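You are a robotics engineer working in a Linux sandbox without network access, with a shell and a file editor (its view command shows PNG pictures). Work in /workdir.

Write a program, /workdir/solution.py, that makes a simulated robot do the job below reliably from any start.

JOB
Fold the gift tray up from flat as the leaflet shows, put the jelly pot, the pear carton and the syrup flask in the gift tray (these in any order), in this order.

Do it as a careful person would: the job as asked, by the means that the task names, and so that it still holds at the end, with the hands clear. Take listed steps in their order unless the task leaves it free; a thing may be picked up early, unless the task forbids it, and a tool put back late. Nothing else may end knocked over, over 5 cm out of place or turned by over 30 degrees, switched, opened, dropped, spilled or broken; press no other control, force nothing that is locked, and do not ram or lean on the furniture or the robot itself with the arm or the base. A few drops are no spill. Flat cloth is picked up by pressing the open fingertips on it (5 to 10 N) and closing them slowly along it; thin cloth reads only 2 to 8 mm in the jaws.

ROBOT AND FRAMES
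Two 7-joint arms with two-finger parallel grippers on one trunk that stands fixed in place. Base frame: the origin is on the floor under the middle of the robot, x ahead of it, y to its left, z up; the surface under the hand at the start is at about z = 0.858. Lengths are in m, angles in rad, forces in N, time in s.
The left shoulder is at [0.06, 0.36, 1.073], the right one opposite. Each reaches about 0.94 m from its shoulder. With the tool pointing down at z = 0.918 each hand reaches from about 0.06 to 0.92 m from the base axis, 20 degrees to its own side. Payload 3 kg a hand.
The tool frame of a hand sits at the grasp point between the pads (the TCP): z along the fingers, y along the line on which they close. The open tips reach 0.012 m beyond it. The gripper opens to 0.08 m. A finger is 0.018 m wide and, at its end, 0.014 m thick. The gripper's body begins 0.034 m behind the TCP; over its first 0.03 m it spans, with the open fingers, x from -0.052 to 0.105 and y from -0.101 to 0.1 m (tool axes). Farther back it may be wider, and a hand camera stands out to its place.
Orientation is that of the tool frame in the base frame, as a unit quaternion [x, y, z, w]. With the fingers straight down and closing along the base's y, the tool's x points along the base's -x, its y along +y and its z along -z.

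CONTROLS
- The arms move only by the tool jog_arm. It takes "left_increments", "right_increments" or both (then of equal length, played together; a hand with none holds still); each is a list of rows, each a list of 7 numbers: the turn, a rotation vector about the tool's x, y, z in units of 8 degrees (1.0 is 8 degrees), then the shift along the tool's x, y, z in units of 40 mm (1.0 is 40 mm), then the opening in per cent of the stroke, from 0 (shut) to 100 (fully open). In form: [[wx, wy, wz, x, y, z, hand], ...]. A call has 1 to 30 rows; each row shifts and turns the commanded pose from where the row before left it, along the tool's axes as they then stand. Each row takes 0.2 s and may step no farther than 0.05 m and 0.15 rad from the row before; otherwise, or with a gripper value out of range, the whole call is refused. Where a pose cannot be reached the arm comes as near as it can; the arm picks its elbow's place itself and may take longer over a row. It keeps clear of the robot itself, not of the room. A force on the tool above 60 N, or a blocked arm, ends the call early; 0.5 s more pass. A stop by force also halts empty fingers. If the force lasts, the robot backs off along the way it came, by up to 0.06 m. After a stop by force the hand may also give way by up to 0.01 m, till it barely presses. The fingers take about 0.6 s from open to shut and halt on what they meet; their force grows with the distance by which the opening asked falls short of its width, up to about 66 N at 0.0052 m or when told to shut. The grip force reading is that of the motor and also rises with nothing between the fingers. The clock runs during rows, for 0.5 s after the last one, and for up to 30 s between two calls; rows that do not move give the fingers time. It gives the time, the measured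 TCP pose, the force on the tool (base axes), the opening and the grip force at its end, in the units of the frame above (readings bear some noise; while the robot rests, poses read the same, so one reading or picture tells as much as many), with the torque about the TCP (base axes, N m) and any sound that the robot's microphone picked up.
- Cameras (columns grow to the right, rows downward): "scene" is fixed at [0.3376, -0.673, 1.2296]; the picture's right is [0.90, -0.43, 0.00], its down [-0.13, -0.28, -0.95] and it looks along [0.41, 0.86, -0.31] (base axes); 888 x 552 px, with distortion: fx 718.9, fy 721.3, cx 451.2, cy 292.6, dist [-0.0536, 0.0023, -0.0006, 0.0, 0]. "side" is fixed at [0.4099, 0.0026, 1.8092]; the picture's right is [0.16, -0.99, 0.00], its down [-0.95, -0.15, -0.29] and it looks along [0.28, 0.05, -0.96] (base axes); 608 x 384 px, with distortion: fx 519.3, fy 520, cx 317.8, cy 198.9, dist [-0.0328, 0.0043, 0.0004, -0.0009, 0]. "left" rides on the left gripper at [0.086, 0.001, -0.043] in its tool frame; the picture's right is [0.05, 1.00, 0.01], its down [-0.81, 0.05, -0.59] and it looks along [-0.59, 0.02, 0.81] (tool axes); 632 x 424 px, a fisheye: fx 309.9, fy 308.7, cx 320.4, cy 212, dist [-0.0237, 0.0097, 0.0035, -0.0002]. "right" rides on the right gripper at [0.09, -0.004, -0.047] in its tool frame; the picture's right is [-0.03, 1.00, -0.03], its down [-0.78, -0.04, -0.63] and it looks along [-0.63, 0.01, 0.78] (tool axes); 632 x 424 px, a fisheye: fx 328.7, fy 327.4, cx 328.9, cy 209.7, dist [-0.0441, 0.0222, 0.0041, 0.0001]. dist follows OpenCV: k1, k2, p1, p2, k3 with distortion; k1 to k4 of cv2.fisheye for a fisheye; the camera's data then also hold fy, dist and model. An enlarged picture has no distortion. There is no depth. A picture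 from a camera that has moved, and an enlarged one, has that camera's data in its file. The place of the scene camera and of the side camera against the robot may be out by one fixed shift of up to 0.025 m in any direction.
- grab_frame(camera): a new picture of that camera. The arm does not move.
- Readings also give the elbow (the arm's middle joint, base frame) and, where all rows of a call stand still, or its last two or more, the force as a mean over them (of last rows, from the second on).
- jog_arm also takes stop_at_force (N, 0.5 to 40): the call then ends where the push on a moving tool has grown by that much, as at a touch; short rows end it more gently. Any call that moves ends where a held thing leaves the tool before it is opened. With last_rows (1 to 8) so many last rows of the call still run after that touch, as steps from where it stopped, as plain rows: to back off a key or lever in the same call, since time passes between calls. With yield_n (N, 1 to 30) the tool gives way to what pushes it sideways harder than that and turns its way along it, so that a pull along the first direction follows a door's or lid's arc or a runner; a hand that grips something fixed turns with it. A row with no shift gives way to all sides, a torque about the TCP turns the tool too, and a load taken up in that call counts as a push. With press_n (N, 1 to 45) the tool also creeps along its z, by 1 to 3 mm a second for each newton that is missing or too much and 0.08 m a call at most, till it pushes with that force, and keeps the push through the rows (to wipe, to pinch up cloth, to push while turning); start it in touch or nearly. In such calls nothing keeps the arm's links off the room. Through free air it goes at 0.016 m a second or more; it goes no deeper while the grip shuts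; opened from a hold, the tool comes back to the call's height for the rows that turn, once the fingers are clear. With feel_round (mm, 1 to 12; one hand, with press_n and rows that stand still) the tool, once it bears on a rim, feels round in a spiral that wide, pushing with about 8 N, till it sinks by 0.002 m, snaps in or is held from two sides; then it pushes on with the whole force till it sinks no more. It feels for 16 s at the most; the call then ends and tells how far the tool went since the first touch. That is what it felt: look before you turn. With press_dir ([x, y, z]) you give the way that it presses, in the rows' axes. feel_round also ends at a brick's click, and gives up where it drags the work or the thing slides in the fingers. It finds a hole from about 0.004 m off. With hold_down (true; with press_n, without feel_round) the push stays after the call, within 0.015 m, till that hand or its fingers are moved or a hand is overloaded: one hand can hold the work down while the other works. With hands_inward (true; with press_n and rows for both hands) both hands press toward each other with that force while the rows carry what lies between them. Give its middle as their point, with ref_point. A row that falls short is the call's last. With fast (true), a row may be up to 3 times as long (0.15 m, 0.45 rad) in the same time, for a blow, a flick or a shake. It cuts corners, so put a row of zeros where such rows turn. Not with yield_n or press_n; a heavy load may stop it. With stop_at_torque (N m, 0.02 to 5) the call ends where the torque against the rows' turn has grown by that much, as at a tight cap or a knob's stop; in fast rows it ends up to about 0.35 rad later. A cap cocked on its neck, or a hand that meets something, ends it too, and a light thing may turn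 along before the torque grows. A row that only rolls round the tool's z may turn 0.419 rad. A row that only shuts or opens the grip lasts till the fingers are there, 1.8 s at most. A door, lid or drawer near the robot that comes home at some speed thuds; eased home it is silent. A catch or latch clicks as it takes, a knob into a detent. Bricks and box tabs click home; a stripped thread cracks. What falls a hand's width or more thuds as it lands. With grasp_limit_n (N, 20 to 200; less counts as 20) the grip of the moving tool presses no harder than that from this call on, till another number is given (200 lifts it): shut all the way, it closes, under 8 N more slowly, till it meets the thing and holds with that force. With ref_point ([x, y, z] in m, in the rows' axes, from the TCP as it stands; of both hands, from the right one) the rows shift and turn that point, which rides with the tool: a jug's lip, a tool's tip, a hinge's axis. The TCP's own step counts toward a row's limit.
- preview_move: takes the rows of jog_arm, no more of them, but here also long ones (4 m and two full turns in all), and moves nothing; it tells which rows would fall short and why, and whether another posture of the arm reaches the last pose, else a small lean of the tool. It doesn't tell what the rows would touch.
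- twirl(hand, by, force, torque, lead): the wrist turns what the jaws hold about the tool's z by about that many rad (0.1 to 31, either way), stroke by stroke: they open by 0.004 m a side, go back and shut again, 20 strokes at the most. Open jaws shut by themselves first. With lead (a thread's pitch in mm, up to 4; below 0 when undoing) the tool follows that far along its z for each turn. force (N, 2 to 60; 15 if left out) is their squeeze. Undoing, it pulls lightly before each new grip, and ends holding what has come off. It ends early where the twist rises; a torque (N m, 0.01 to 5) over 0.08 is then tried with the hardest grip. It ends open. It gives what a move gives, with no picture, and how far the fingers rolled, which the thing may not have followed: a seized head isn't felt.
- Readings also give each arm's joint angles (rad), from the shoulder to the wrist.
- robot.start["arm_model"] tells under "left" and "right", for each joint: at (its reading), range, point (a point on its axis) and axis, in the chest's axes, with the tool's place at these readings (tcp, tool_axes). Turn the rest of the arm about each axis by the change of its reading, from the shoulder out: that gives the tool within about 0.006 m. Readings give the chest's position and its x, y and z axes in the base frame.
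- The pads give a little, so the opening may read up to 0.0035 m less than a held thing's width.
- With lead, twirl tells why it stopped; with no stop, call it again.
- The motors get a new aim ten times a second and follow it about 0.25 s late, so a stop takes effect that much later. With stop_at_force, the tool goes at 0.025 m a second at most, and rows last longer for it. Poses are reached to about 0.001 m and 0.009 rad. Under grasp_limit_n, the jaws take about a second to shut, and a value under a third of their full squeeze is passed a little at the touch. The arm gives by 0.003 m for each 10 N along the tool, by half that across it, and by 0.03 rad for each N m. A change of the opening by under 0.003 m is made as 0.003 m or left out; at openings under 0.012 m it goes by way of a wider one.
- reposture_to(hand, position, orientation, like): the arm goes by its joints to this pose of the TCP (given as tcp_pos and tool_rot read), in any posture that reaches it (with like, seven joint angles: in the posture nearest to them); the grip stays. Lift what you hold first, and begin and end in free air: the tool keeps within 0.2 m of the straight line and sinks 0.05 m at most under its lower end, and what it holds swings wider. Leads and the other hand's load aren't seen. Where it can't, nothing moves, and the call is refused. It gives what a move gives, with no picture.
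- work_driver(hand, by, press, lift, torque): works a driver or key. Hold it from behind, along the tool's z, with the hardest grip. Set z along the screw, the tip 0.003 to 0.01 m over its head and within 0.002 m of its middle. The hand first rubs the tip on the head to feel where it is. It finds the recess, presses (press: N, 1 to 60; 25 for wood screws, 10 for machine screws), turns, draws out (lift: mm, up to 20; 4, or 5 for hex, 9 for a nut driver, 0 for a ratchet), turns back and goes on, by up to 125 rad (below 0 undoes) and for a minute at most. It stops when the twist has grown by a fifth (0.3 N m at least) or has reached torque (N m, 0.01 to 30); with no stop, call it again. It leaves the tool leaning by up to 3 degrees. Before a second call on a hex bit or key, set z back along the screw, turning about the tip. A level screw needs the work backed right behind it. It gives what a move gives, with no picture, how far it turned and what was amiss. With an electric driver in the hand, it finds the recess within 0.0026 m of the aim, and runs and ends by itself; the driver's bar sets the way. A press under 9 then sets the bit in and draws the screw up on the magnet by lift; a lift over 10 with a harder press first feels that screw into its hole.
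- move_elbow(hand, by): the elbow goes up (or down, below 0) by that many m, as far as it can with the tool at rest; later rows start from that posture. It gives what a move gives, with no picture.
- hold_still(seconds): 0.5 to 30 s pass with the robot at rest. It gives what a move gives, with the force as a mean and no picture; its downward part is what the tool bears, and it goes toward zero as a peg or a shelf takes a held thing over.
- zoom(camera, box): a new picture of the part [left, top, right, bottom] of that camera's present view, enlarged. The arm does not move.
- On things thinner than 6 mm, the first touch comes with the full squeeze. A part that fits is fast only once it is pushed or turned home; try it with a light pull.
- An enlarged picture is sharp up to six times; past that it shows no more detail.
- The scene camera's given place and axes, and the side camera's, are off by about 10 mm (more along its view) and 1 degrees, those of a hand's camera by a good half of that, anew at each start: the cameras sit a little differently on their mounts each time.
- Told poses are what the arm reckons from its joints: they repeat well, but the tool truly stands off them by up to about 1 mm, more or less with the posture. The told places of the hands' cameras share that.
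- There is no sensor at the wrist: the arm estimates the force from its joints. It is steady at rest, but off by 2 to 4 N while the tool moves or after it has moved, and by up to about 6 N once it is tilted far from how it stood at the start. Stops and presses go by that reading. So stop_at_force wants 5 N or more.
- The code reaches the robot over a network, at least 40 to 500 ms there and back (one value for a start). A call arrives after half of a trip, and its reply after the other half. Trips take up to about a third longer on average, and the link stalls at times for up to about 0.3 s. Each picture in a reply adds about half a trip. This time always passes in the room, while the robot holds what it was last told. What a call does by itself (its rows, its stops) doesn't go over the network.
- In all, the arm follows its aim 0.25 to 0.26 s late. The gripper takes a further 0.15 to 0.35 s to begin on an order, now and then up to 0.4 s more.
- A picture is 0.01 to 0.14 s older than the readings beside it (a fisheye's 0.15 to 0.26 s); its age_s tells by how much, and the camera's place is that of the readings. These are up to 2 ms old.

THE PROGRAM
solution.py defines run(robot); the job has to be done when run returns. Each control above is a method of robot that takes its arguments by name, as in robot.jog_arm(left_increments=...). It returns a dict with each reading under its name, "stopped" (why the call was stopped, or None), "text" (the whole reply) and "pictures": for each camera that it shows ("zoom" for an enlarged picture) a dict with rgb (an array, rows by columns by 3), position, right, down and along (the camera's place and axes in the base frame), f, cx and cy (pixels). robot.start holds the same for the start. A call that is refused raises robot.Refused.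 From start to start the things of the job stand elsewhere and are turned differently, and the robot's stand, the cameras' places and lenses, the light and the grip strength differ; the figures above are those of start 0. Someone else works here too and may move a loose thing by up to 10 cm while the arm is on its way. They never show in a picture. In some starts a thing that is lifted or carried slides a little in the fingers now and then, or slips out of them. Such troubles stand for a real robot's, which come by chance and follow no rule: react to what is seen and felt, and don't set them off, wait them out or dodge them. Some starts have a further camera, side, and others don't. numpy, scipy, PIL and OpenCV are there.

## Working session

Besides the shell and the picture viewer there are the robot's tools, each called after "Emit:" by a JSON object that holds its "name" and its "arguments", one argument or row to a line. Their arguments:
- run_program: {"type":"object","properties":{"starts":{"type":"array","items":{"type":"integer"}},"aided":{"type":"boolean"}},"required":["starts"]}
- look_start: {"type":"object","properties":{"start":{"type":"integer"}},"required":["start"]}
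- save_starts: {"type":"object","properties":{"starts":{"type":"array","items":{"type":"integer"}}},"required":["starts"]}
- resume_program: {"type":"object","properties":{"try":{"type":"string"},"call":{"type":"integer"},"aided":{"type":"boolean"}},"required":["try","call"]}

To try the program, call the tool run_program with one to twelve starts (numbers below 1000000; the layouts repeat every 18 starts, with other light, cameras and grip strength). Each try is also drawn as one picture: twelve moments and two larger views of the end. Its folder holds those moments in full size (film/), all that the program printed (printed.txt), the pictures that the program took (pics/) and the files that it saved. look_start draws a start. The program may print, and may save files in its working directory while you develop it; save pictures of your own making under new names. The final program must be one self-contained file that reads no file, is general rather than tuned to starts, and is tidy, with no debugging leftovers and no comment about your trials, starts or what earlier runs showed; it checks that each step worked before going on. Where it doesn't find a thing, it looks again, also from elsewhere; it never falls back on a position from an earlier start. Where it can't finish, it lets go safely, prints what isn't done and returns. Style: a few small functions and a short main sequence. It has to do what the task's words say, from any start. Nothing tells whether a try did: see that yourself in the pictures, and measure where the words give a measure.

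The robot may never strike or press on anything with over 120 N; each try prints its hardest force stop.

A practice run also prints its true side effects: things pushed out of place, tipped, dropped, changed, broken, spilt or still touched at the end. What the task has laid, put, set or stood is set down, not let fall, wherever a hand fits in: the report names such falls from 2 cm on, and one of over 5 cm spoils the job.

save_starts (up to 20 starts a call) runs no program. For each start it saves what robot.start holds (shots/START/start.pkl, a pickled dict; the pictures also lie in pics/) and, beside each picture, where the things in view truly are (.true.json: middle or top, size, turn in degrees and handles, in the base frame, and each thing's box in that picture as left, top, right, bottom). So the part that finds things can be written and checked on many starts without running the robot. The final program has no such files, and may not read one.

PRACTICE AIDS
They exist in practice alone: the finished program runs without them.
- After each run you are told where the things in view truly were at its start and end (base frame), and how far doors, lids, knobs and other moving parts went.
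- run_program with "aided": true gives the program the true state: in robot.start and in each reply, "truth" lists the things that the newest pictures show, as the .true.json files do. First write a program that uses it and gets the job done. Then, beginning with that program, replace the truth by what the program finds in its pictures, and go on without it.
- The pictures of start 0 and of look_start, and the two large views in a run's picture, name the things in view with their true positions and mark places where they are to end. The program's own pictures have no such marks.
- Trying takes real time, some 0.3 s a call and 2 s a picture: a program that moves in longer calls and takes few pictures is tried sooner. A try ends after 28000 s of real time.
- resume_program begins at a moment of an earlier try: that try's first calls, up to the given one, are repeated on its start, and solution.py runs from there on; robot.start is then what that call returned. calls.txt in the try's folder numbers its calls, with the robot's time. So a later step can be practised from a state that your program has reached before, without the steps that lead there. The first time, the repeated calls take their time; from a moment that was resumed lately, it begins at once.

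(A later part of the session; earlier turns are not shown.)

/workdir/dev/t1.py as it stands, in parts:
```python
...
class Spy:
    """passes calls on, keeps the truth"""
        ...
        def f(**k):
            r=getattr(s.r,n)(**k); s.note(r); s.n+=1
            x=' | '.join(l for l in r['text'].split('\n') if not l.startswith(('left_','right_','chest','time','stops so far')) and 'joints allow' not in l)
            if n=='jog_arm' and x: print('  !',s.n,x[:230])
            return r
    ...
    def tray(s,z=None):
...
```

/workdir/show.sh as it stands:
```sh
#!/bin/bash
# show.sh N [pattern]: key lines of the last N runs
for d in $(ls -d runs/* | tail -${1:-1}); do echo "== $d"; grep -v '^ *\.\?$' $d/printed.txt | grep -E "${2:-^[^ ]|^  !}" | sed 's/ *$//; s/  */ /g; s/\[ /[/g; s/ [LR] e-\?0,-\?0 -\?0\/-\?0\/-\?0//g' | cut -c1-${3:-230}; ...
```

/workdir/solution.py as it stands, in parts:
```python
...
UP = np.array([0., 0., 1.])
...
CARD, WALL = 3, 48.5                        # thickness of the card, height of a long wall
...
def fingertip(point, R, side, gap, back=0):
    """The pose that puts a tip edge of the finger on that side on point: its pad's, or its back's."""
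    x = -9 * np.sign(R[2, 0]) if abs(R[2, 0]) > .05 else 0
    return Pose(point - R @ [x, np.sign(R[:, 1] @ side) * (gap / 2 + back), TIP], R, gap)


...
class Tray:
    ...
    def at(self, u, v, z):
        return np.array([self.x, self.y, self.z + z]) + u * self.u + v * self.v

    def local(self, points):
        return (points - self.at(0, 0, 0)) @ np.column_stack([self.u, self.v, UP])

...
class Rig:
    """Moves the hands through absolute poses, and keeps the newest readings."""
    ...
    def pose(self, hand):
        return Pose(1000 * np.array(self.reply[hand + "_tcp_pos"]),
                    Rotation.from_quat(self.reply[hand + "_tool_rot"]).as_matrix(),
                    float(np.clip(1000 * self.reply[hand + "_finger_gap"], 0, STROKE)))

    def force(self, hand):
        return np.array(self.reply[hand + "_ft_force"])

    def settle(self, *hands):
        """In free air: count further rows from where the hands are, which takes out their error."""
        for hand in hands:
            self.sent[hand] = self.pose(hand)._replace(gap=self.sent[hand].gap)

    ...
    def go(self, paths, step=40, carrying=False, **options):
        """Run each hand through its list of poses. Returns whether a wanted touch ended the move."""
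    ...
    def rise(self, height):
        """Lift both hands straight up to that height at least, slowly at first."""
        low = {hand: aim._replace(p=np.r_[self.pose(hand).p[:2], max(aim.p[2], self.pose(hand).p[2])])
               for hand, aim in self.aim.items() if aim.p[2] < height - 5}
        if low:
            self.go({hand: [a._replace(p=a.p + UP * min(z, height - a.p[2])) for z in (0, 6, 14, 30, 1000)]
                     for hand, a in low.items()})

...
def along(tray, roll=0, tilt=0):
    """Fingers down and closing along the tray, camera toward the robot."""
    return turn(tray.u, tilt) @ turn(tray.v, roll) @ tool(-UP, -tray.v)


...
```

Emit:
{"name": "run_program", "arguments": {
  "starts": [0,4,5,9,10,12,16,17],
  "aided": true
}}

```text
start 0: the program ran to its end; ended at 42 s after 23 calls; force stops 0; side effects: none; picture: runs/061_start0/film.png
truly, at the start (base frame, m): gift tray middle [0.638, 0.159, 0.859], turned -42.0 degrees; jelly pot middle [0.517, -0.149, 0.901], turned -99.0 degrees; gift tray inside top [0.641, 0.162, 0.861], turned -42.0 degrees; pear carton middle [0.591, -0.2, 0.915], turned 162.0 degrees; syrup flask middle [0.667, -0.227, 0.931], turned -177.0 degrees; gift tray left back ear middle [0.596, 0.319, 0.859], turned to 0.0 degrees (shut 90.0, open 0.0); gift tray left inner wall middle [0.497, 0.288, 0.859], turned to 0.0 degrees (shut 90.0, open 0.0); gift tray left wall top middle [0.517, 0.27, 0.859], turned to 0.0 degrees (shut 90.0, open 0.0); gift tray left outer wall middle [0.537, 0.252, 0.859], turned to 0.0 degrees (shut 90.0, open 0.0); gift tray right board middle [0.598, -0.188, 0.864], turned -113.0 degrees; hazelnut cup middle [0.559, -0.398, 0.896], turned -132.0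 degrees; gift tray left front ear middle [0.475, 0.187, 0.859], turned to 0.0 degrees (shut 90.0, open 0.0); juice glass middle [0.688, 0.466, 0.901], turned 84.0 degrees; gift tray back wall middle [0.7, 0.226, 0.859], turned to 0.0 degrees (shut 90.0, open 0.0); gift tray front wall middle [0.577, 0.092, 0.859], turned to 0.0 degrees (shut 90.0, open 0.0); juice glass middle [0.699, 0.566, 0.901], turned 84.0 degrees
truly, at the end (base frame, m): gift tray middle [0.633, 0.16, 0.86], turned -43.0 degrees; jelly pot middle [0.517, -0.149, 0.901], turned -99.0 degrees; gift tray inside top [0.636, 0.163, 0.861], turned -43.0 degrees; pear carton middle [0.591, -0.2, 0.915], turned 162.0 degrees; syrup flask middle [0.667, -0.227, 0.931], turned -177.0 degrees; gift tray left front ear middle [0.47, 0.189, 0.86], turned to 0.0 degrees (shut 90.0, open 0.0); gift tray left outer wall middle [0.532, 0.253, 0.86], turned to 0.0 degrees (shut 90.0, open 0.0); gift tray left wall top middle [0.512, 0.272, 0.86], turned to -0.2 degrees (shut 90.0, open 0.0); gift tray left inner wall middle [0.493, 0.29, 0.86], turned to 0.1 degrees (shut 90.0, open 0.0); gift tray left back ear middle [0.592, 0.32, 0.86], turned to 0.0 degrees (shut 90.0, open 0.0); gift tray front wall middle [0.572, 0.093, 0.86], turned to -0.0 degrees (shut 90.0, open 0.0); hazelnut cup middle [0.559, -0.398, 0.896], turned -132.0 degrees; gift tray back wall middle [0.695, 0.226, 0.86], turned to 0.0 degrees (shut 90.0, open 0.0); gift tray right board middle [0.598, -0.188, 0.864], turned -113.0 degrees; oat cup middle [0.568, -0.503, 0.896], turned -111.0 degrees; gift tray right outer wall middle [0.734, 0.066, 0.86], turned to -0.0 degrees (shut 90.0, open 0.0)
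truly, parts that move: gift tray left back ear turns from 90 (shut) to 0 (open) degrees: 0 at the start, 0 to 0 on the way, 0 at the end; gift tray left inner wall turns from 90 (shut) to 0 (open) degrees: 0 at the start, 0 to 0.1 on the way, 0.1 at the end; gift tray left wall top turns from 90 (shut) to 0 (open) degrees: 0 at the start, -0.2 to 0 on the way, -0.2 at the end; gift tray left outer wall turns from 90 (shut) to 0 (open) degrees: 0 at the start, 0 to 0 on the way, 0 at the end; gift tray left front ear turns from 90 (shut) to 0 (open) degrees: 0 at the start, 0 to 0 on the way, 0 at the end; gift tray back wall turns from 90 (shut) to 0 (open) degrees: 0 at the start, 0 to 0 on the way, 0 at the end; gift tray front wall turns from 90 (shut) to 0 (open) degrees: 0 at the start, 0 to 0 on the way, -0 at the end; gift tray right front ear turns from 90 (shut) to 0 (open) degrees: 0 at the start, 0 to 0.2 on the way, 0.2 at the end
                                                                                                                                                                                                                                                                                                                                                                                                                                                                                                                                                                                                                                                                                                                                                                                                                                                                                                                                                                                                                                                                                                                                                                                                                                                                                                                                                                                                                                                                                                  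                                                                                                                                                                                                                                                                                                                                                                                                                                                                                                                                                                                                                                                                                                                                                                                                                                                                                                                                                                                                                                                                                                .

start 4: the program ran to its end; ended at 45 s after 23 calls; force stops 0; side effects: none; picture: runs/061_start4/film.png
truly, at the start (base frame, m): gift tray middle [0.735, 0.206, 0.857], turned 65.0 degrees; jelly pot middle [0.551, -0.071, 0.899], turned -104.0 degrees; gift tray inside top [0.732, 0.208, 0.859], turned 65.0 degrees; pear carton middle [0.633, -0.087, 0.912], turned -139.0 degrees; syrup flask middle [0.704, -0.12, 0.931], turned -46.0 degrees; hazelnut cup middle [0.58, -0.33, 0.893], turned -176.0 degrees; gift tray right board middle [0.627, -0.096, 0.862], turned -106.0 degrees; gift tray back wall middle [0.653, 0.244, 0.857], turned to 0.0 degrees (shut 90.0, open 0.0); gift tray right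 back ear middle [0.713, 0.37, 0.857], turned to 0.0 degrees (shut 90.0, open 0.0); juice glass middle [0.744, 0.541, 0.898], turned 78.0 degrees; gift tray right outer wall middle [0.794, 0.331, 0.857], turned to 0.0 degrees (shut 90.0, open 0.0); gift tray right wall top middle [0.805, 0.355, 0.857], turned to 0.0 degrees (shut 90.0, open 0.0); gift tray left back ear middle [0.596, 0.118, 0.857], turned to 0.0 degrees (shut 90.0, open 0.0); gift tray right inner wall middle [0.816, 0.38, 0.857], turned to 0.0 degrees (shut 90.0, open 0.0); oat cup middle [0.598, -0.469, 0.893], turned -160.0 degrees; gift tray left inner wall middle [0.654, 0.032, 0.857], turned to 0.0 degrees (shut 90.0, open 0.0)
truly, at the end (base frame, m): gift tray middle [0.578, 0.262, 0.857], turned 77.0 degrees; jelly pot middle [0.551, -0.071, 0.899], turned -104.0 degrees; gift tray inside top [0.574, 0.263, 0.859], turned 77.0 degrees; pear carton middle [0.633, -0.087, 0.912], turned -139.0 degrees; syrup flask middle [0.704, -0.12, 0.931], turned -46.0 degrees; gift tray back wall middle [0.489, 0.282, 0.857], turned to -0.0 degrees (shut 90.0, open 0.0); gift tray left back ear middle [0.459, 0.146, 0.857], turned to 0.1 degrees (shut 90.0, open 0.0); gift tray right back ear middle [0.522, 0.418, 0.857], turned to 0.2 degrees (shut 90.0, open 0.0); gift tray left outer wall middle [0.547, 0.128, 0.857], turned to 0.0 degrees (shut 90.0, open 0.0); gift tray right outer wall middle [0.609, 0.396, 0.857], turned to 0.0 degrees (shut 90.0, open 0.0); hazelnut cup middle [0.58, -0.33, 0.893], turned -176.0 degrees; gift tray front wall middle [0.666, 0.242, 0.857], turned to 0.0 degrees (shut 90.0, open 0.0); gift tray left wall top middle [0.54, 0.101, 0.857], turned to -0.0 degrees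 (shut 90.0, open 0.0); gift tray right wall top middle [0.615, 0.423, 0.857], turned to 0.0 degrees (shut 90.0, open 0.0); gift tray left inner wall middle [0.534, 0.075, 0.857], turned to 0.0 degrees (shut 90.0, open 0.0); gift tray right inner wall middle [0.621, 0.449, 0.857], turned to 0.0 degrees (shut 90.0, open 0.0)
truly, parts that move: gift tray back wall turns from 90 (shut) to 0 (open) degrees: 0 at the start, 0 to 0 on the way, -0 at the end; gift tray right back ear turns from 90 (shut) to 0 (open) degrees: 0 at the start, 0 to 0.2 on the way, 0.2 at the end; gift tray right outer wall turns from 90 (shut) to 0 (open) degrees: 0 at the start, 0 to 0 on the way, 0 at the end; gift tray right wall top turns from 90 (shut) to 0 (open) degrees: 0 at the start, 0 to 0 on the way, 0 at the end; gift tray left back ear turns from 90 (shut) to 0 (open) degrees: 0 at the start, 0 to 0.1 on the way, 0.1 at the end; gift tray right inner wall turns from 90 (shut) to 0 (open) degrees: 0 at the start, 0 to 0 on the way, 0 at the end; gift tray left inner wall turns from 90 (shut) to 0 (open) degrees: 0 at the start, 0 to 0 on the way, 0 at the end; gift tray left wall top turns from 90 (shut) to 0 (open) degrees: 0 at the start, 0 to 0 on the way, -0 at the end
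                                                                                                                                                                                                                                                                                                                                                                                                                                                                                                                                                                                                                                                                                                                                                                                                                                                                                                                                                                                                                                                                                                                                                                                                                                                                                                                                                                                                                                                                                                                                                                                                                                                                                                                                                                                                                                                                                                                                                                                                                                                                                                                                                                                                                                                                                                                                                                                                                                                                                                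                                                                                                  .

start 5: the program ran to its end; ended at 38 s after 23 calls; force stops 0; side effects: none; picture: runs/061_start5/film.png
truly, at the start (base frame, m): gift tray middle [0.67, 0.102, 0.871], turned 94.0 degrees; jelly pot middle [0.564, -0.212, 0.914], turned 150.0 degrees; gift tray inside top [0.666, 0.101, 0.873], turned 94.0 degrees; pear carton middle [0.657, -0.214, 0.923], turned -132.0 degrees; syrup flask middle [0.739, -0.205, 0.951], turned -110.0 degrees; hazelnut cup middle [0.639, -0.376, 0.907], turned -100.0 degrees; gift tray right back ear middle [0.572, 0.235, 0.871], turned to 0.0 degrees (shut 90.0, open 0.0); gift tray back wall middle [0.579, 0.096, 0.871], turned to 0.0 degrees (shut 90.0, open 0.0); gift tray right outer wall middle [0.661, 0.239, 0.871], turned to 0.0 degrees (shut 90.0, open 0.0); gift tray right wall top middle [0.66, 0.266, 0.871], turned to 0.0 degrees (shut 90.0, open 0.0); gift tray right board middle [0.649, -0.21, 0.875], turned -94.0 degrees; gift tray right inner wall middle [0.658, 0.293, 0.871], turned to 0.0 degrees (shut 90.0, open 0.0); gift tray right front ear middle [0.75, 0.246, 0.871], turned to 0.0 degrees (shut 90.0, open 0.0); gift tray front wall middle [0.76, 0.107, 0.871], turned to 0.0 degrees (shut 90.0, open 0.0); gift tray left back ear middle [0.589, -0.043, 0.871], turned to 0.0 degrees (shut 90.0, open 0.0); juice glass middle [0.684, 0.436, 0.912], turned 86.0 degrees
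truly, at the end (base frame, m): gift tray middle [0.5, 0.128, 0.871], turned 90.0 degrees; jelly pot middle [0.564, -0.212, 0.914], turned 150.0 degrees; gift tray inside top [0.496, 0.128, 0.873], turned 90.0 degrees; pear carton middle [0.657, -0.214, 0.923], turned -132.0 degrees; syrup flask middle [0.739, -0.205, 0.951], turned -110.0 degrees; gift tray back wall middle [0.41, 0.128, 0.871], turned to 0.0 degrees (shut 90.0, open 0.0); gift tray front wall middle [0.591, 0.128, 0.871], turned to 0.0 degrees (shut 90.0, open 0.0); gift tray right outer wall middle [0.5, 0.265, 0.871], turned to 0.0 degrees (shut 90.0, open 0.0); gift tray left outer wall middle [0.5, -0.01, 0.871], turned to 0.0 degrees (shut 90.0, open 0.0); gift tray right back ear middle [0.411, 0.267, 0.871], turned to 0.0 degrees (shut 90.0, open 0.0); gift tray right wall top middle [0.5, 0.293, 0.871], turned to -0.0 degrees (shut 90.0, open 0.0); gift tray left back ear middle [0.411, -0.011, 0.871], turned to 0.0 degrees (shut 90.0, open 0.0); gift tray right front ear middle [0.59, 0.267, 0.871], turned to 0.0 degrees (shut 90.0, open 0.0); gift tray left wall top middle [0.5, -0.037, 0.871], turned to -0.0 degrees (shut 90.0, open 0.0); gift tray left front ear middle [0.589, -0.011, 0.871], turned to 0.0 degrees (shut 90.0, open 0.0); gift tray right inner wall middle [0.5, 0.32, 0.871], turned to -0.0 degrees (shut 90.0, open 0.0)
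truly, parts that move: gift tray right back ear turns from 90 (shut) to 0 (open) degrees: 0 at the start, 0 to 0 on the way, 0 at the end; gift tray back wall turns from 90 (shut) to 0 (open) degrees: 0 at the start, 0 to 0 on the way, 0 at the end; gift tray right outer wall turns from 90 (shut) to 0 (open) degrees: 0 at the start, 0 to 0 on the way, 0 at the end; gift tray right wall top turns from 90 (shut) to 0 (open) degrees: 0 at the start, 0 to 0 on the way, -0 at the end; gift tray right inner wall turns from 90 (shut) to 0 (open) degrees: 0 at the start, 0 to 0 on the way, -0 at the end; gift tray right front ear turns from 90 (shut) to 0 (open) degrees: 0 at the start, 0 to 0 on the way, 0 at the end; gift tray front wall turns from 90 (shut) to 0 (open) degrees: 0 at the start, 0 to 0 on the way, 0 at the end; gift tray left back ear turns from 90 (shut) to 0 (open) degrees: 0 at the start, 0 to 0 on the way, 0 at the end
                                                                                                                                                                                                                                                                                                                                                                                                                                                                                                                                                                                                                                                                                                                                                                                                                                                                                                                                                                                                                                                                                                                                                                                                                                                                                                                                                                                                                                                                                                            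                                                                                                                                                                                                                                                                                                                                                                                                                                                                                                                                                                                                                                                                                                                                                                                                                                                                                                                                                                                                                                                                                      .

start 9: the program ran to its end; ended at 35 s after 23 calls; force stops 0; side effects: none; picture: runs/061_start9/film.png
truly, at the start (base frame, m): gift tray middle [0.541, 0.284, 0.863], turned -134.0 degrees; jelly pot middle [0.532, -0.036, 0.903], turned -59.0 degrees; gift tray inside top [0.544, 0.281, 0.865], turned -134.0 degrees; pear carton middle [0.611, -0.022, 0.915], turned 34.0 degrees; syrup flask middle [0.713, 0.005, 0.942], turned 120.0 degrees; gift tray front wall middle [0.475, 0.346, 0.863], turned to 0.0 degrees (shut 90.0, open 0.0); gift tray right front ear middle [0.38, 0.245, 0.863], turned to 0.0 degrees (shut 90.0, open 0.0); gift tray right outer wall middle [0.446, 0.184, 0.863], turned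 to 0.0 degrees (shut 90.0, open 0.0); gift tray right wall top middle [0.427, 0.165, 0.863], turned to 0.0 degrees (shut 90.0, open 0.0); gift tray right inner wall middle [0.408, 0.145, 0.863], turned to 0.0 degrees (shut 90.0, open 0.0); gift tray back wall middle [0.606, 0.221, 0.863], turned to 0.0 degrees (shut 90.0, open 0.0); gift tray right back ear middle [0.509, 0.121, 0.863], turned to 0.0 degrees (shut 90.0, open 0.0); gift tray left front ear middle [0.573, 0.446, 0.863], turned to 0.0 degrees (shut 90.0, open 0.0); hazelnut cup middle [0.548, -0.21, 0.899], turned -136.0 degrees; gift tray left outer wall middle [0.636, 0.383, 0.863], turned to 0.0 degrees (shut 90.0, open 0.0); gift tray left wall top middle [0.655, 0.403, 0.863], turned to 0.0 degrees (shut 90.0, open 0.0)
truly, at the end (base frame, m): gift tray middle [0.523, 0.301, 0.863], turned -127.0 degrees; jelly pot middle [0.532, -0.036, 0.903], turned -59.0 degrees; gift tray inside top [0.526, 0.298, 0.865], turned -127.0 degrees; pear carton middle [0.611, -0.022, 0.915], turned 34.0 degrees; syrup flask middle [0.713, 0.005, 0.942], turned 120.0 degrees; gift tray front wall middle [0.45, 0.355, 0.863], turned to 0.0 degrees (shut 90.0, open 0.0); gift tray back wall middle [0.595, 0.246, 0.863], turned to 0.0 degrees (shut 90.0, open 0.0); gift tray left outer wall middle [0.605, 0.411, 0.863], turned to 0.0 degrees (shut 90.0, open 0.0); gift tray right outer wall middle [0.44, 0.191, 0.863], turned to 0.0 degrees (shut 90.0, open 0.0); oat cup middle [0.575, -0.346, 0.899], turned -102.0 degrees; gift tray left front ear middle [0.535, 0.466, 0.863], turned to 0.0 degrees (shut 90.0, open 0.0); gift tray right front ear middle [0.368, 0.243, 0.863], turned to 0.0 degrees (shut 90.0,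 open 0.0); hazelnut cup middle [0.548, -0.21, 0.899], turned -136.0 degrees; gift tray left wall top middle [0.622, 0.433, 0.863], turned to -0.0 degrees (shut 90.0, open 0.0); gift tray right wall top middle [0.424, 0.169, 0.863], turned to -0.0 degrees (shut 90.0, open 0.0); gift tray left back ear middle [0.678, 0.359, 0.863], turned to 0.0 degrees (shut 90.0, open 0.0)
truly, parts that move: gift tray front wall turns from 90 (shut) to 0 (open) degrees: 0 at the start, 0 to 0 on the way, 0 at the end; gift tray right front ear turns from 90 (shut) to 0 (open) degrees: 0 at the start, 0 to 0 on the way, 0 at the end; gift tray right outer wall turns from 90 (shut) to 0 (open) degrees: 0 at the start, 0 to 0 on the way, 0 at the end; gift tray right wall top turns from 90 (shut) to 0 (open) degrees: 0 at the start, 0 to 0 on the way, -0 at the end; gift tray right inner wall turns from 90 (shut) to 0 (open) degrees: 0 at the start, 0 to 0 on the way, 0 at the end; gift tray back wall turns from 90 (shut) to 0 (open) degrees: 0 at the start, 0 to 0 on the way, 0 at the end; gift tray right back ear turns from 90 (shut) to 0 (open) degrees: 0 at the start, 0 to 0 on the way, 0 at the end; gift tray left front ear turns from 90 (shut) to 0 (open) degrees: 0 at the start, 0 to 0 on the way, 0 at the end
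                                                                                                                                                                                                                                                                                                                                                                                                                                                                                                                                                                                                                                                                                                                                                                                                                                                                                                                                                                                                                                                                                                                                                                                                                                                                                                                                                                                                                                                                                                                                                                                                                                                                                                                                                                                                                                                                                                                                                                                                                                                                                                                                                                                                                                                                                                                                                                                                                                                                                                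                                                                                                  .

start 10: the program ran to its end; ended at 36 s after 23 calls; force stops 0; side effects: none; picture: runs/061_start10/film.png
truly, at the start (base frame, m): gift tray middle [0.682, 0.187, 0.858], turned -47.0 degrees; jelly pot middle [0.66, -0.145, 0.899], turned 43.0 degrees; gift tray inside top [0.685, 0.19, 0.86], turned -47.0 degrees; pear carton middle [0.743, -0.127, 0.909], turned 28.0 degrees; syrup flask middle [0.815, -0.097, 0.936], turned -27.0 degrees; gift tray left front ear middle [0.521, 0.228, 0.858], turned to 0.0 degrees (shut 90.0, open 0.0); gift tray left inner wall middle [0.551, 0.327, 0.858], turned to 0.0 degrees (shut 90.0, open 0.0); gift tray left wall top middle [0.569, 0.308, 0.858], turned to 0.0 degrees (shut 90.0, open 0.0); gift tray left outer wall middle [0.588, 0.288, 0.858], turned to 0.0 degrees (shut 90.0, open 0.0); gift tray right board middle [0.733, -0.128, 0.863], turned -73.0 degrees; hazelnut cup middle [0.644, -0.336, 0.894], turned -71.0 degrees; gift tray left back ear middle [0.652, 0.35, 0.858], turned to 0.0 degrees (shut 90.0, open 0.0); juice glass middle [0.581, 0.504, 0.899], turned 97.0 degrees; gift tray right front ear middle [0.712, 0.025, 0.858], turned to 0.0 degrees (shut 90.0, open 0.0); gift tray front wall middle [0.615, 0.125, 0.858], turned to 0.0 degrees (shut 90.0, open 0.0); gift tray back wall middle [0.748, 0.249, 0.858], turned to 0.0 degrees (shut 90.0, open 0.0)
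truly, at the end (base frame, m): gift tray middle [0.646, 0.183, 0.858], turned -48.0 degrees; jelly pot middle [0.66, -0.145, 0.899], turned 43.0 degrees; gift tray inside top [0.649, 0.186, 0.86], turned -48.0 degrees; pear carton middle [0.743, -0.127, 0.909], turned 28.0 degrees; syrup flask middle [0.815, -0.097, 0.936], turned -27.0 degrees; gift tray left front ear middle [0.486, 0.225, 0.858], turned to 0.0 degrees (shut 90.0, open 0.0); gift tray front wall middle [0.579, 0.122, 0.858], turned to -0.0 degrees (shut 90.0, open 0.0); gift tray left outer wall middle [0.553, 0.284, 0.858], turned to 0.0 degrees (shut 90.0, open 0.0); gift tray left wall top middle [0.535, 0.305, 0.858], turned to 0.2 degrees (shut 90.0, open 0.0); gift tray left inner wall middle [0.517, 0.324, 0.858], turned to 0.1 degrees (shut 90.0, open 0.0); gift tray left back ear middle [0.618, 0.346, 0.858], turned to 0.1 degrees (shut 90.0, open 0.0); hazelnut cup middle [0.644, -0.336, 0.894], turned -71.0 degrees; gift tray back wall middle [0.713, 0.244, 0.858], turned to 0.0 degrees (shut 90.0, open 0.0); gift tray right front ear middle [0.674, 0.02, 0.858], turned to 0.1 degrees (shut 90.0, open 0.0); gift tray right outer wall middle [0.739, 0.081, 0.858], turned to -0.0 degrees (shut 90.0, open 0.0); gift tray right wall top middle [0.757, 0.061, 0.858], turned to 0.0 degrees (shut 90.0, open 0.0)
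truly, parts that move: gift tray left front ear turns from 90 (shut) to 0 (open) degrees: 0 at the start, 0 to 0 on the way, 0 at the end; gift tray left inner wall turns from 90 (shut) to 0 (open) degrees: 0 at the start, 0 to 0.1 on the way, 0.1 at the end; gift tray left wall top turns from 90 (shut) to 0 (open) degrees: 0 at the start, 0 to 0.2 on the way, 0.2 at the end; gift tray left outer wall turns from 90 (shut) to 0 (open) degrees: 0 at the start, 0 to 0 on the way, 0 at the end; gift tray left back ear turns from 90 (shut) to 0 (open) degrees: 0 at the start, 0 to 0.1 on the way, 0.1 at the end; gift tray right front ear turns from 90 (shut) to 0 (open) degrees: 0 at the start, 0 to 0.1 on the way, 0.1 at the end; gift tray front wall turns from 90 (shut) to 0 (open) degrees: 0 at the start, 0 to 0 on the way, -0 at the end; gift tray back wall turns from 90 (shut) to 0 (open) degrees: 0 at the start, 0 to 0 on the way, 0 at the end
                                                                                                                                                                                                                                                                                                                                                                                                                                                                                                                                                                                                                                                                                                                                                                                                                                                                                                                                                                                                                                                                                                                                                                                                                                                                                                                                                                                                                                                                                                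                                                                                                                                                                                                                                                                                                                                                                                                                                                                                                                                                                                                                                                                                                                                                                                                                                                                                                                                                                                                                                                                                                  .

start 12: the program ran to its end; ended at 31 s after 23 calls; force stops 0; side effects: none; picture: runs/061_start12/film.png
truly, at the start (base frame, m): gift tray middle [0.663, 0.2, 0.868], turned 40.0 degrees; jelly pot middle [0.574, -0.048, 0.911], turned -36.0 degrees; gift tray inside top [0.66, 0.203, 0.87], turned 40.0 degrees; pear carton middle [0.656, -0.084, 0.918], turned -5.0 degrees; syrup flask middle [0.737, -0.108, 0.948], turned 45.0 degrees; hazelnut cup middle [0.58, -0.246, 0.904], turned -116.0 degrees; gift tray back wall middle [0.604, 0.269, 0.868], turned to 0.0 degrees (shut 90.0, open 0.0); oat cup middle [0.542, -0.37, 0.904], turned -95.0 degrees; gift tray right back ear middle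 [0.711, 0.358, 0.868], turned to 0.0 degrees (shut 90.0, open 0.0); gift tray right board middle [0.662, -0.08, 0.872], turned -107.0 degrees; gift tray left back ear middle [0.499, 0.177, 0.868], turned to 0.0 degrees (shut 90.0, open 0.0); gift tray right outer wall middle [0.767, 0.289, 0.868], turned to 0.0 degrees (shut 90.0, open 0.0); gift tray right wall top middle [0.788, 0.307, 0.868], turned to 0.0 degrees (shut 90.0, open 0.0); gift tray left front ear middle [0.615, 0.041, 0.868], turned to 0.0 degrees (shut 90.0, open 0.0); gift tray left inner wall middle [0.517, 0.075, 0.868], turned to 0.0 degrees (shut 90.0, open 0.0); gift tray right inner wall middle [0.809, 0.324, 0.868], turned to 0.0 degrees (shut 90.0, open 0.0)
truly, at the end (base frame, m): gift tray middle [0.551, 0.269, 0.868], turned 64.0 degrees; jelly pot middle [0.574, -0.048, 0.911], turned -36.0 degrees; gift tray inside top [0.548, 0.27, 0.87], turned 64.0 degrees; pear carton middle [0.656, -0.084, 0.918], turned -5.0 degrees; syrup flask middle [0.737, -0.108, 0.948], turned 45.0 degrees; gift tray back wall middle [0.47, 0.309, 0.868], turned to -0.0 degrees (shut 90.0, open 0.0); oat cup middle [0.542, -0.37, 0.904], turned -95.0 degrees; gift tray left back ear middle [0.41, 0.183, 0.869], turned to 1.2 degrees (shut 90.0, open 0.0); gift tray left outer wall middle [0.491, 0.145, 0.868], turned to 0.0 degrees (shut 90.0, open 0.0); gift tray front wall middle [0.633, 0.229, 0.868], turned to 0.0 degrees (shut 90.0, open 0.0); hazelnut cup middle [0.58, -0.246, 0.904], turned -116.0 degrees; gift tray right back ear middle [0.532, 0.433, 0.868], turned to 0.1 degrees (shut 90.0, open 0.0); gift tray left wall top middle [0.479, 0.121, 0.868], turned to -0.0 degrees (shut 90.0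, open 0.0); gift tray right outer wall middle [0.612, 0.392, 0.868], turned to 0.0 degrees (shut 90.0, open 0.0); gift tray left inner wall middle [0.467, 0.096, 0.868], turned to -0.0 degrees (shut 90.0, open 0.0); gift tray right wall top middle [0.624, 0.417, 0.868], turned to -0.0 degrees (shut 90.0, open 0.0)
truly, parts that move: gift tray back wall turns from 90 (shut) to 0 (open) degrees: 0 at the start, 0 to 0 on the way, -0 at the end; gift tray right back ear turns from 90 (shut) to 0 (open) degrees: 0 at the start, 0 to 0.1 on the way, 0.1 at the end; gift tray left back ear turns from 90 (shut) to 0 (open) degrees: 0 at the start, 0 to 1.2 on the way, 1.2 at the end; gift tray right outer wall turns from 90 (shut) to 0 (open) degrees: 0 at the start, 0 to 0 on the way, 0 at the end; gift tray right wall top turns from 90 (shut) to 0 (open) degrees: 0 at the start, 0 to 0 on the way, -0 at the end; gift tray left front ear turns from 90 (shut) to 0 (open) degrees: 0 at the start, 0 to 0.1 on the way, 0.1 at the end; gift tray left inner wall turns from 90 (shut) to 0 (open) degrees: 0 at the start, 0 to 0 on the way, -0 at the end; gift tray right inner wall turns from 90 (shut) to 0 (open) degrees: 0 at the start, 0 to 0 on the way, -0 at the end
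                                                                                                                                                                                                                                                                                                                                                                                                                                                                                                                                                                                                                                                                                                                                                                                                                                                                                                                                                                                                                                                                                                                                                                                                                                                                                                                                                                                                                                                                                                                                                                                                                                                                                                                                                                                                                                                                                                                                                                                                                                                                                                                                                                                                                                                                                                                                                                                                                                                                                                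                                                                                                  .

start 16: the program ran to its end; ended at 37 s after 23 calls; force stops 0; side effects: none; picture: runs/061_start16/film.png
truly, at the start (base frame, m): gift tray middle [0.594, 0.168, 0.865], turned -91.0 degrees; jelly pot middle [0.663, -0.171, 0.909], turned -73.0 degrees; gift tray inside top [0.598, 0.168, 0.867], turned -91.0 degrees; pear carton middle [0.72, -0.132, 0.922], turned 164.0 degrees; syrup flask middle [0.8, -0.08, 0.944], turned -76.0 degrees; gift tray left front ear middle [0.507, 0.309, 0.865], turned to 0.0 degrees (shut 90.0, open 0.0); gift tray front wall middle [0.503, 0.17, 0.865], turned to 0.0 degrees (shut 90.0, open 0.0); gift tray left outer wall middle [0.596, 0.305, 0.865], turned to 0.0 degrees (shut 90.0, open 0.0); gift tray right inner wall middle [0.591, -0.024, 0.865], turned to 0.0 degrees (shut 90.0, open 0.0); gift tray left wall top middle [0.597, 0.333, 0.865], turned to 0.0 degrees (shut 90.0, open 0.0); gift tray left inner wall middle [0.597, 0.36, 0.865], turned to 0.0 degrees (shut 90.0, open 0.0); gift tray right wall top middle [0.591, 0.003, 0.865], turned to 0.0 degrees (shut 90.0, open 0.0); gift tray right board middle [0.732, -0.138, 0.87], turned -58.0 degrees; gift tray right front ear middle [0.502, 0.03, 0.865], turned to 0.0 degrees (shut 90.0, open 0.0); gift tray right outer wall middle [0.592, 0.031, 0.865], turned to 0.0 degrees (shut 90.0, open 0.0); juice glass middle [0.514, 0.501, 0.906], turned 103.0 degrees
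truly, at the end (base frame, m): gift tray middle [0.5, 0.152, 0.865], turned -86.0 degrees; jelly pot middle [0.663, -0.171, 0.909], turned -73.0 degrees; gift tray inside top [0.504, 0.152, 0.867], turned -86.0 degrees; pear carton middle [0.72, -0.132, 0.922], turned 164.0 degrees; syrup flask middle [0.8, -0.08, 0.944], turned -76.0 degrees; gift tray front wall middle [0.41, 0.146, 0.865], turned to 0.0 degrees (shut 90.0, open 0.0); gift tray back wall middle [0.591, 0.159, 0.865], turned to 0.0 degrees (shut 90.0, open 0.0); gift tray right outer wall middle [0.51, 0.015, 0.865], turned to 0.0 degrees (shut 90.0, open 0.0); gift tray left outer wall middle [0.49, 0.289, 0.865], turned to 0.0 degrees (shut 90.0, open 0.0); gift tray right front ear middle [0.421, 0.007, 0.865], turned to 0.0 degrees (shut 90.0, open 0.0); gift tray left front ear middle [0.401, 0.285, 0.865], turned to 0.0 degrees (shut 90.0, open 0.0); gift tray right wall top middle [0.512, -0.012, 0.865], turned to 0.0 degrees (shut 90.0, open 0.0); gift tray left wall top middle [0.489, 0.317, 0.865], turned to -0.0 degrees (shut 90.0, open 0.0); gift tray right back ear middle [0.599, 0.02, 0.865], turned to 0.0 degrees (shut 90.0, open 0.0); gift tray left back ear middle [0.579, 0.297, 0.865], turned to 0.0 degrees (shut 90.0, open 0.0); gift tray right inner wall middle [0.514, -0.039, 0.865], turned to -0.0 degrees (shut 90.0, open 0.0)
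truly, parts that move: gift tray left front ear turns from 90 (shut) to 0 (open) degrees: 0 at the start, 0 to 0 on the way, 0 at the end; gift tray front wall turns from 90 (shut) to 0 (open) degrees: 0 at the start, 0 to 0 on the way, 0 at the end; gift tray left outer wall turns from 90 (shut) to 0 (open) degrees: 0 at the start, 0 to 0 on the way, 0 at the end; gift tray right inner wall turns from 90 (shut) to 0 (open) degrees: 0 at the start, 0 to 0 on the way, -0 at the end; gift tray left wall top turns from 90 (shut) to 0 (open) degrees: 0 at the start, 0 to 0 on the way, -0 at the end; gift tray left inner wall turns from 90 (shut) to 0 (open) degrees: 0 at the start, 0 to 0 on the way, -0 at the end; gift tray right wall top turns from 90 (shut) to 0 (open) degrees: 0 at the start, 0 to 0 on the way, 0 at the end; gift tray right front ear turns from 90 (shut) to 0 (open) degrees: 0 at the start, 0 to 0 on the way, 0 at the end
                                                                                                                                                                                                                                                                                                                                                                                                                                                                                                                                                                                                                                                                                                                                                                                                                                                                                                                                                                                                                                                                                                                                                                                                                                                                                                                                                                                                                                                                                                      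                                                                                                                                                                                                                                                                                                                                                                                                                                                                                                                                                                                                                                                                                                                                                                                                                                                                                                                                                                                                                                                                                            .

start 17: the program ran to its end; ended at 44 s after 23 calls; force stops 0; side effects: none; picture: runs/061_start17/film.png
truly, at the start (base frame, m): gift tray middle [0.612, -0.002, 0.852], turned -98.0 degrees; jelly pot middle [0.663, -0.317, 0.896], turned -16.0 degrees; gift tray inside top [0.616, -0.003, 0.853], turned -98.0 degrees; pear carton middle [0.571, -0.303, 0.906], turned -167.0 degrees; syrup flask middle [0.501, -0.273, 0.931], turned 152.0 degrees; gift tray right board middle [0.58, -0.297, 0.857], turned 76.0 degrees; gift tray left front ear middle [0.544, 0.148, 0.852], turned to 0.0 degrees (shut 90.0, open 0.0); hazelnut cup middle [0.543, -0.495, 0.888], turned -112.0 degrees; gift tray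 front wall middle [0.522, 0.011, 0.852], turned to 0.0 degrees (shut 90.0, open 0.0); gift tray left outer wall middle [0.632, 0.134, 0.852], turned to 0.0 degrees (shut 90.0, open 0.0); gift tray left wall top middle [0.636, 0.161, 0.852], turned to 0.0 degrees (shut 90.0, open 0.0); gift tray left inner wall middle [0.64, 0.188, 0.852], turned to 0.0 degrees (shut 90.0, open 0.0); gift tray right inner wall middle [0.584, -0.192, 0.852], turned to 0.0 degrees (shut 90.0, open 0.0); gift tray right wall top middle [0.588, -0.165, 0.852], turned to 0.0 degrees (shut 90.0, open 0.0); gift tray left back ear middle [0.72, 0.123, 0.852], turned to 0.0 degrees (shut 90.0, open 0.0); gift tray right outer wall middle [0.592, -0.138, 0.852], turned to 0.0 degrees (shut 90.0, open 0.0)
truly, at the end (base frame, m): gift tray middle [0.524, 0.047, 0.852], turned -93.0 degrees; jelly pot middle [0.663, -0.317, 0.896], turned -16.0 degrees; gift tray inside top [0.528, 0.047, 0.853], turned -93.0 degrees; pear carton middle [0.571, -0.303, 0.906], turned -167.0 degrees; syrup flask middle [0.501, -0.273, 0.931], turned 152.0 degrees; gift tray front wall middle [0.433, 0.053, 0.852], turned to 0.0 degrees (shut 90.0, open 0.0); gift tray left outer wall middle [0.532, 0.185, 0.852], turned to 0.0 degrees (shut 90.0, open 0.0); gift tray back wall middle [0.614, 0.042, 0.852], turned to 0.1 degrees (shut 90.0, open 0.0); gift tray left front ear middle [0.443, 0.192, 0.852], turned to 0.0 degrees (shut 90.0, open 0.0); gift tray left wall top middle [0.534, 0.212, 0.852], turned to 0.0 degrees (shut 90.0, open 0.0); gift tray right outer wall middle [0.515, -0.09, 0.852], turned to 0.1 degrees (shut 90.0, open 0.0); gift tray right front ear middle [0.426, -0.086, 0.852], turned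 to 0.0 degrees (shut 90.0, open 0.0); gift tray left back ear middle [0.621, 0.181, 0.852], turned to 0.0 degrees (shut 90.0, open 0.0); gift tray left inner wall middle [0.535, 0.239, 0.852], turned to 0.0 degrees (shut 90.0, open 0.0); gift tray right wall top middle [0.514, -0.117, 0.852], turned to 0.0 degrees (shut 90.0, open 0.0); gift tray right back ear middle [0.604, -0.097, 0.852], turned to 0.0 degrees (shut 90.0, open 0.0)
truly, parts that move: gift tray left front ear turns from 90 (shut) to 0 (open) degrees: 0 at the start, 0 to 0 on the way, 0 at the end; gift tray front wall turns from 90 (shut) to 0 (open) degrees: 0 at the start, 0 to 0 on the way, 0 at the end; gift tray left outer wall turns from 90 (shut) to 0 (open) degrees: 0 at the start, 0 to 0 on the way, 0 at the end; gift tray left wall top turns from 90 (shut) to 0 (open) degrees: 0 at the start, 0 to 0 on the way, 0 at the end; gift tray left inner wall turns from 90 (shut) to 0 (open) degrees: 0 at the start, 0 to 0 on the way, 0 at the end; gift tray right inner wall turns from 90 (shut) to 0 (open) degrees: 0 at the start, 0 to 0 on the way, 0 at the end; gift tray right wall top turns from 90 (shut) to 0 (open) degrees: 0 at the start, 0 to 0 on the way, 0 at the end; gift tray left back ear turns from 90 (shut) to 0 (open) degrees: 0 at the start, 0 to 0 on the way, 0 at the end
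                                                                                                                                                                                                                                                                                                                                                                                                                                                                                                                                                                                                                                                                                                                                                                                                                                                                                                                                                                                                                                                                                                                                                                                                                                                                                                                                                                                                                                                                                                                                                                                                                                                                                                                                                                                                                                                                                                                                                                                                                                                                                                                                                                                                                                                                                                                                                                                                                                                                                                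                                                                                                  .
```

```bash
cd /workdir && ./show.sh 8
```

```text
== runs/061_start0
 ! 19 stopped in row 8 (left hand): the force on the tool changed by as much as was asked; the commanded pose now lies on the row's line, as far along as the tool got
DRAG 0 touch 0.9 0.7 0.9 [-1. 0.4 2.3] [-4.8 0.2 9.9] [6.1 -1.9 5.1] move [-148.2 61.2 -47.7] left [-143. 60. -47.1]
== runs/061_start10
 ! 19 stopped in row 7 (left hand): the force on the tool changed by as much as was asked; the commanded pose now lies on the row's line, as far along as the tool got
DRAG 10 touch 1.0 0.9 0.6 [-1.1 -0.4 2.3] [-2.2 -0.6 8.8] [7. 1. 5.8] move [-191.6 -7.4 -38.1] left [-155.8 -3. -37.2]
== runs/061_start12
 ! 19 stopped in row 8 (left hand): the force on the tool changed by as much as was asked; the commanded pose now lies on the row's line, as far along as the tool got
DRAG 12 touch 1.4 1.3 1.3 [-0.4 1. 1.4] [-3.4 1.6 8.9] [4.1 -0.6 7.9] move [-173. 80.4 49.7] left [-61.2 11.4 26.2]
== runs/061_start16
 ! 19 stopped in row 8 (left hand): the force on the tool changed by as much as was asked; the commanded pose now lies on the row's line, as far along as the tool got
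DRAG 16 touch 0.4 0.3 0.4 [-0.6 0.4 0.5] [-1. 0.2 8.1] [2.7 0.6 9.9] move [-104.2 -18. 6. ] left [-10.2 -2. 1. ]
== runs/061_start17
 ! 19 stopped in row 8 (left hand): the force on the tool changed by as much as was asked; the commanded pose now lies on the row's line, as far along as the tool got
DRAG 17 touch 0.4 0.2 0.1 [-0.6 2. -0.5] [-3. 3. 6.7] [2.3 0.9 7.8] move [-122. 72. 8.1] left [-33.6 22.8 3.2]
== runs/061_start4
 ! 19 stopped in row 8 (left hand): the force on the tool changed by as much as was asked; the commanded pose now lies on the row's line, as far along as the tool got
DRAG 4 touch 0.7 0.6 0.7 [0.1 0.2 0.4] [-1.4 2. 7.1] [3.4 -1.1 9.3] move [-245.2 74. 30. ] left [-87.6 18. 18. ]
== runs/061_start5
 ! 19 stopped in row 8 (left hand): the force on the tool changed by as much as was asked; the commanded pose now lies on the row's line, as far along as the tool got
DRAG 5 touch 0.3 0.2 0.0 [-0.3 0.2 2.3] [0.5 0.6 8.2] [2.2 0.7 7.6] move [-180. 28. -3.7] left [-10.2 2. 0. ]
== runs/061_start9
 ! 19 stopped in row 8 (left hand): the force on the tool changed by as much as was asked; the commanded pose now lies on the row's line, as far along as the tool got
DRAG 9 touch 0.5 0.4 0.7 [-1.2 0.6 2.7] [-0.5 0. 3.4] [2.7 -2.5 4.7] move [-41. 36. 53.7] left [-23. 19.2 46.9]
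```

```bash
cd /workdir && cat > dev/t3.py <<'E'
def run(robot):
    spy=Spy(robot); rig=Rig(spy); spy.grab_frame(camera='left'); t=spy.tray()
    try:
        for press,step,tilt in ((8,20,0),(14,20,0),(14,5,0),(8,20,20),(14,20,20)):
            t0=spy.tray(t.z); R=along(t0,0,tilt)
            Q=lambda v,z:fingertip(t0.at(40,v,CARD+z),R,t0.u,80)
            rig.go({'left':[Q(20,15)]}); rig.settle('left'); rig.go({'left':[Q(20,-press)]},step=4); f0=rig.force('left')
            rig.go({'left':[Q(-20,-press)]},step=step); f=rig.force('left'); p=t0.local(rig.pose('left').p)-t0.local(Q(20,0).p)
            e=spy.tray(); print(press,step,tilt,f0@np.c_[t.u,t.v,UP],f@np.c_[t.u,t.v,UP],p,t0.local(e.at(0,0,0)))
            rig.rise(t.z+40)
    finally: print(' '*3000+'.')
E
cat src/*.py dev/t1.py dev/t3.py > solution.py
```

```text
(no output)
```

Emit:
{"name": "resume_program", "arguments": {
  "try": "061_start0",
  "call": 18,
  "aided": true
}}

```text
start 0: the program crashed; ended at 37 s after 4 calls; force stops 1, the hardest at 60 N; side effects: gift tray is still touched; picture: runs/062_start0/film.png
truly, at the start (base frame, m): gift tray middle [0.638, 0.159, 0.859], turned -42.0 degrees; jelly pot middle [0.517, -0.149, 0.901], turned -99.0 degrees; gift tray inside top [0.641, 0.162, 0.861], turned -42.0 degrees; pear carton middle [0.591, -0.2, 0.915], turned 162.0 degrees; syrup flask middle [0.667, -0.227, 0.931], turned -177.0 degrees; gift tray left back ear middle [0.596, 0.319, 0.859], turned to 0.0 degrees (shut 90.0, open 0.0); gift tray left inner wall middle [0.497, 0.288, 0.859], turned to 0.0 degrees (shut 90.0, open 0.0); gift tray left wall top middle [0.517, 0.27, 0.859], turned to 0.0 degrees (shut 90.0, open 0.0); gift tray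 left outer wall middle [0.537, 0.252, 0.859], turned to 0.0 degrees (shut 90.0, open 0.0); gift tray right board middle [0.598, -0.188, 0.864], turned -113.0 degrees; hazelnut cup middle [0.559, -0.398, 0.896], turned -132.0 degrees; gift tray left front ear middle [0.475, 0.187, 0.859], turned to 0.0 degrees (shut 90.0, open 0.0); juice glass middle [0.688, 0.466, 0.901], turned 84.0 degrees; gift tray back wall middle [0.7, 0.226, 0.859], turned to 0.0 degrees (shut 90.0, open 0.0); gift tray front wall middle [0.577, 0.092, 0.859], turned to 0.0 degrees (shut 90.0, open 0.0); juice glass middle [0.699, 0.566, 0.901], turned 84.0 degrees
truly, at the end (base frame, m): gift tray middle [0.637, 0.157, 0.859], turned -42.0 degrees; jelly pot middle [0.517, -0.149, 0.901], turned -99.0 degrees; gift tray inside top [0.639, 0.16, 0.861], turned -42.0 degrees; pear carton middle [0.591, -0.2, 0.915], turned 162.0 degrees; syrup flask middle [0.667, -0.227, 0.931], turned -177.0 degrees; gift tray back wall middle [0.698, 0.224, 0.86], turned to 0.1 degrees (shut 90.0, open 0.0); gift tray front wall middle [0.576, 0.09, 0.86], turned to 0.1 degrees (shut 90.0, open 0.0); gift tray right outer wall middle [0.738, 0.064, 0.86], turned to 0.1 degrees (shut 90.0, open 0.0); gift tray left outer wall middle [0.535, 0.249, 0.86], turned to 0.2 degrees (shut 90.0, open 0.0); gift tray right back ear middle [0.8, 0.129, 0.86], turned to 0.0 degrees (shut 90.0, open 0.0); gift tray left back ear middle [0.594, 0.317, 0.86], turned to 0.1 degrees (shut 90.0, open 0.0); gift tray right wall top middle [0.759, 0.046, 0.86], turned to -0.0 degrees (shut 90.0, open 0.0); gift tray left wall top middle [0.515, 0.268, 0.86], turned to -0.0 degrees (shut 90.0, open 0.0); gift tray right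 front ear middle [0.68, -0.003, 0.86], turned to 0.0 degrees (shut 90.0, open 0.0); gift tray left front ear middle [0.474, 0.184, 0.86], turned to 0.0 degrees (shut 90.0, open 0.0); gift tray right inner wall middle [0.779, 0.028, 0.86], turned to -0.0 degrees (shut 90.0, open 0.0)
truly, parts that move: gift tray left back ear turns from 90 (shut) to 0 (open) degrees: 0 at the start, 0 to 0.1 on the way, 0.1 at the end; gift tray left inner wall turns from 90 (shut) to 0 (open) degrees: 0 at the start, 0 to 0 on the way, 0 at the end; gift tray left wall top turns from 90 (shut) to 0 (open) degrees: 0 at the start, 0 to 0 on the way, -0 at the end; gift tray left outer wall turns from 90 (shut) to 0 (open) degrees: 0 at the start, 0 to 0.2 on the way, 0.2 at the end; gift tray left front ear turns from 90 (shut) to 0 (open) degrees: 0 at the start, 0 to 0 on the way, 0 at the end; gift tray back wall turns from 90 (shut) to 0 (open) degrees: 0 at the start, 0 to 0.1 on the way, 0.1 at the end; gift tray front wall turns from 90 (shut) to 0 (open) degrees: 0 at the start, 0 to 0.1 on the way, 0.1 at the end; gift tray right front ear turns from 90 (shut) to 0 (open) degrees: 0 at the start, 0 to 0 on the way, 0 at the end
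                                                                                                                                                                                                                                                                                                                                                                                                                                                                                                                                                                                                                                                                                                                                                                                                                                                                                                                                                                                                                                                                                                                                                                                                                                                                                                                                                                                                                                                                                                                                                                                                                                                                                                                                                                                                                                           .
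Traceback (most recent call last):
  File "solution.py", line 501, in run
    rig.go({'left':[Q(-20,-press)]},step=step); f=rig.force('left'); p=t0.local(rig.pose('left').p)-t0.local(Q(20,0).p)
    ~~~~~~^^^^^^^^^^^^^^^^^^^^^^^^^^^^^^^^^^^^
  File "solution.py", line 157, in go
    raise Trouble(why or "a pose is out of reach")
<run_path>.Trouble: stopped in row 2 (left hand): the force on the tool passed its limit at 60 N (the readings are from after the stop); the commanded pose is now the measured one
```

```bash
cd /workdir && ./show.sh 1
```

```text
== runs/062_start0
 ! 4 stopped in row 2 (left hand): the force on the tool passed its limit at 60 N (the readings are from after the stop); the commanded pose is now the measured one
Traceback (most recent call last):
<run_path>.Trouble: stopped in row 2 (left hand): the force on the tool passed its limit at 60 N (the readings are from after the stop); the commanded pose is now the measured one
```

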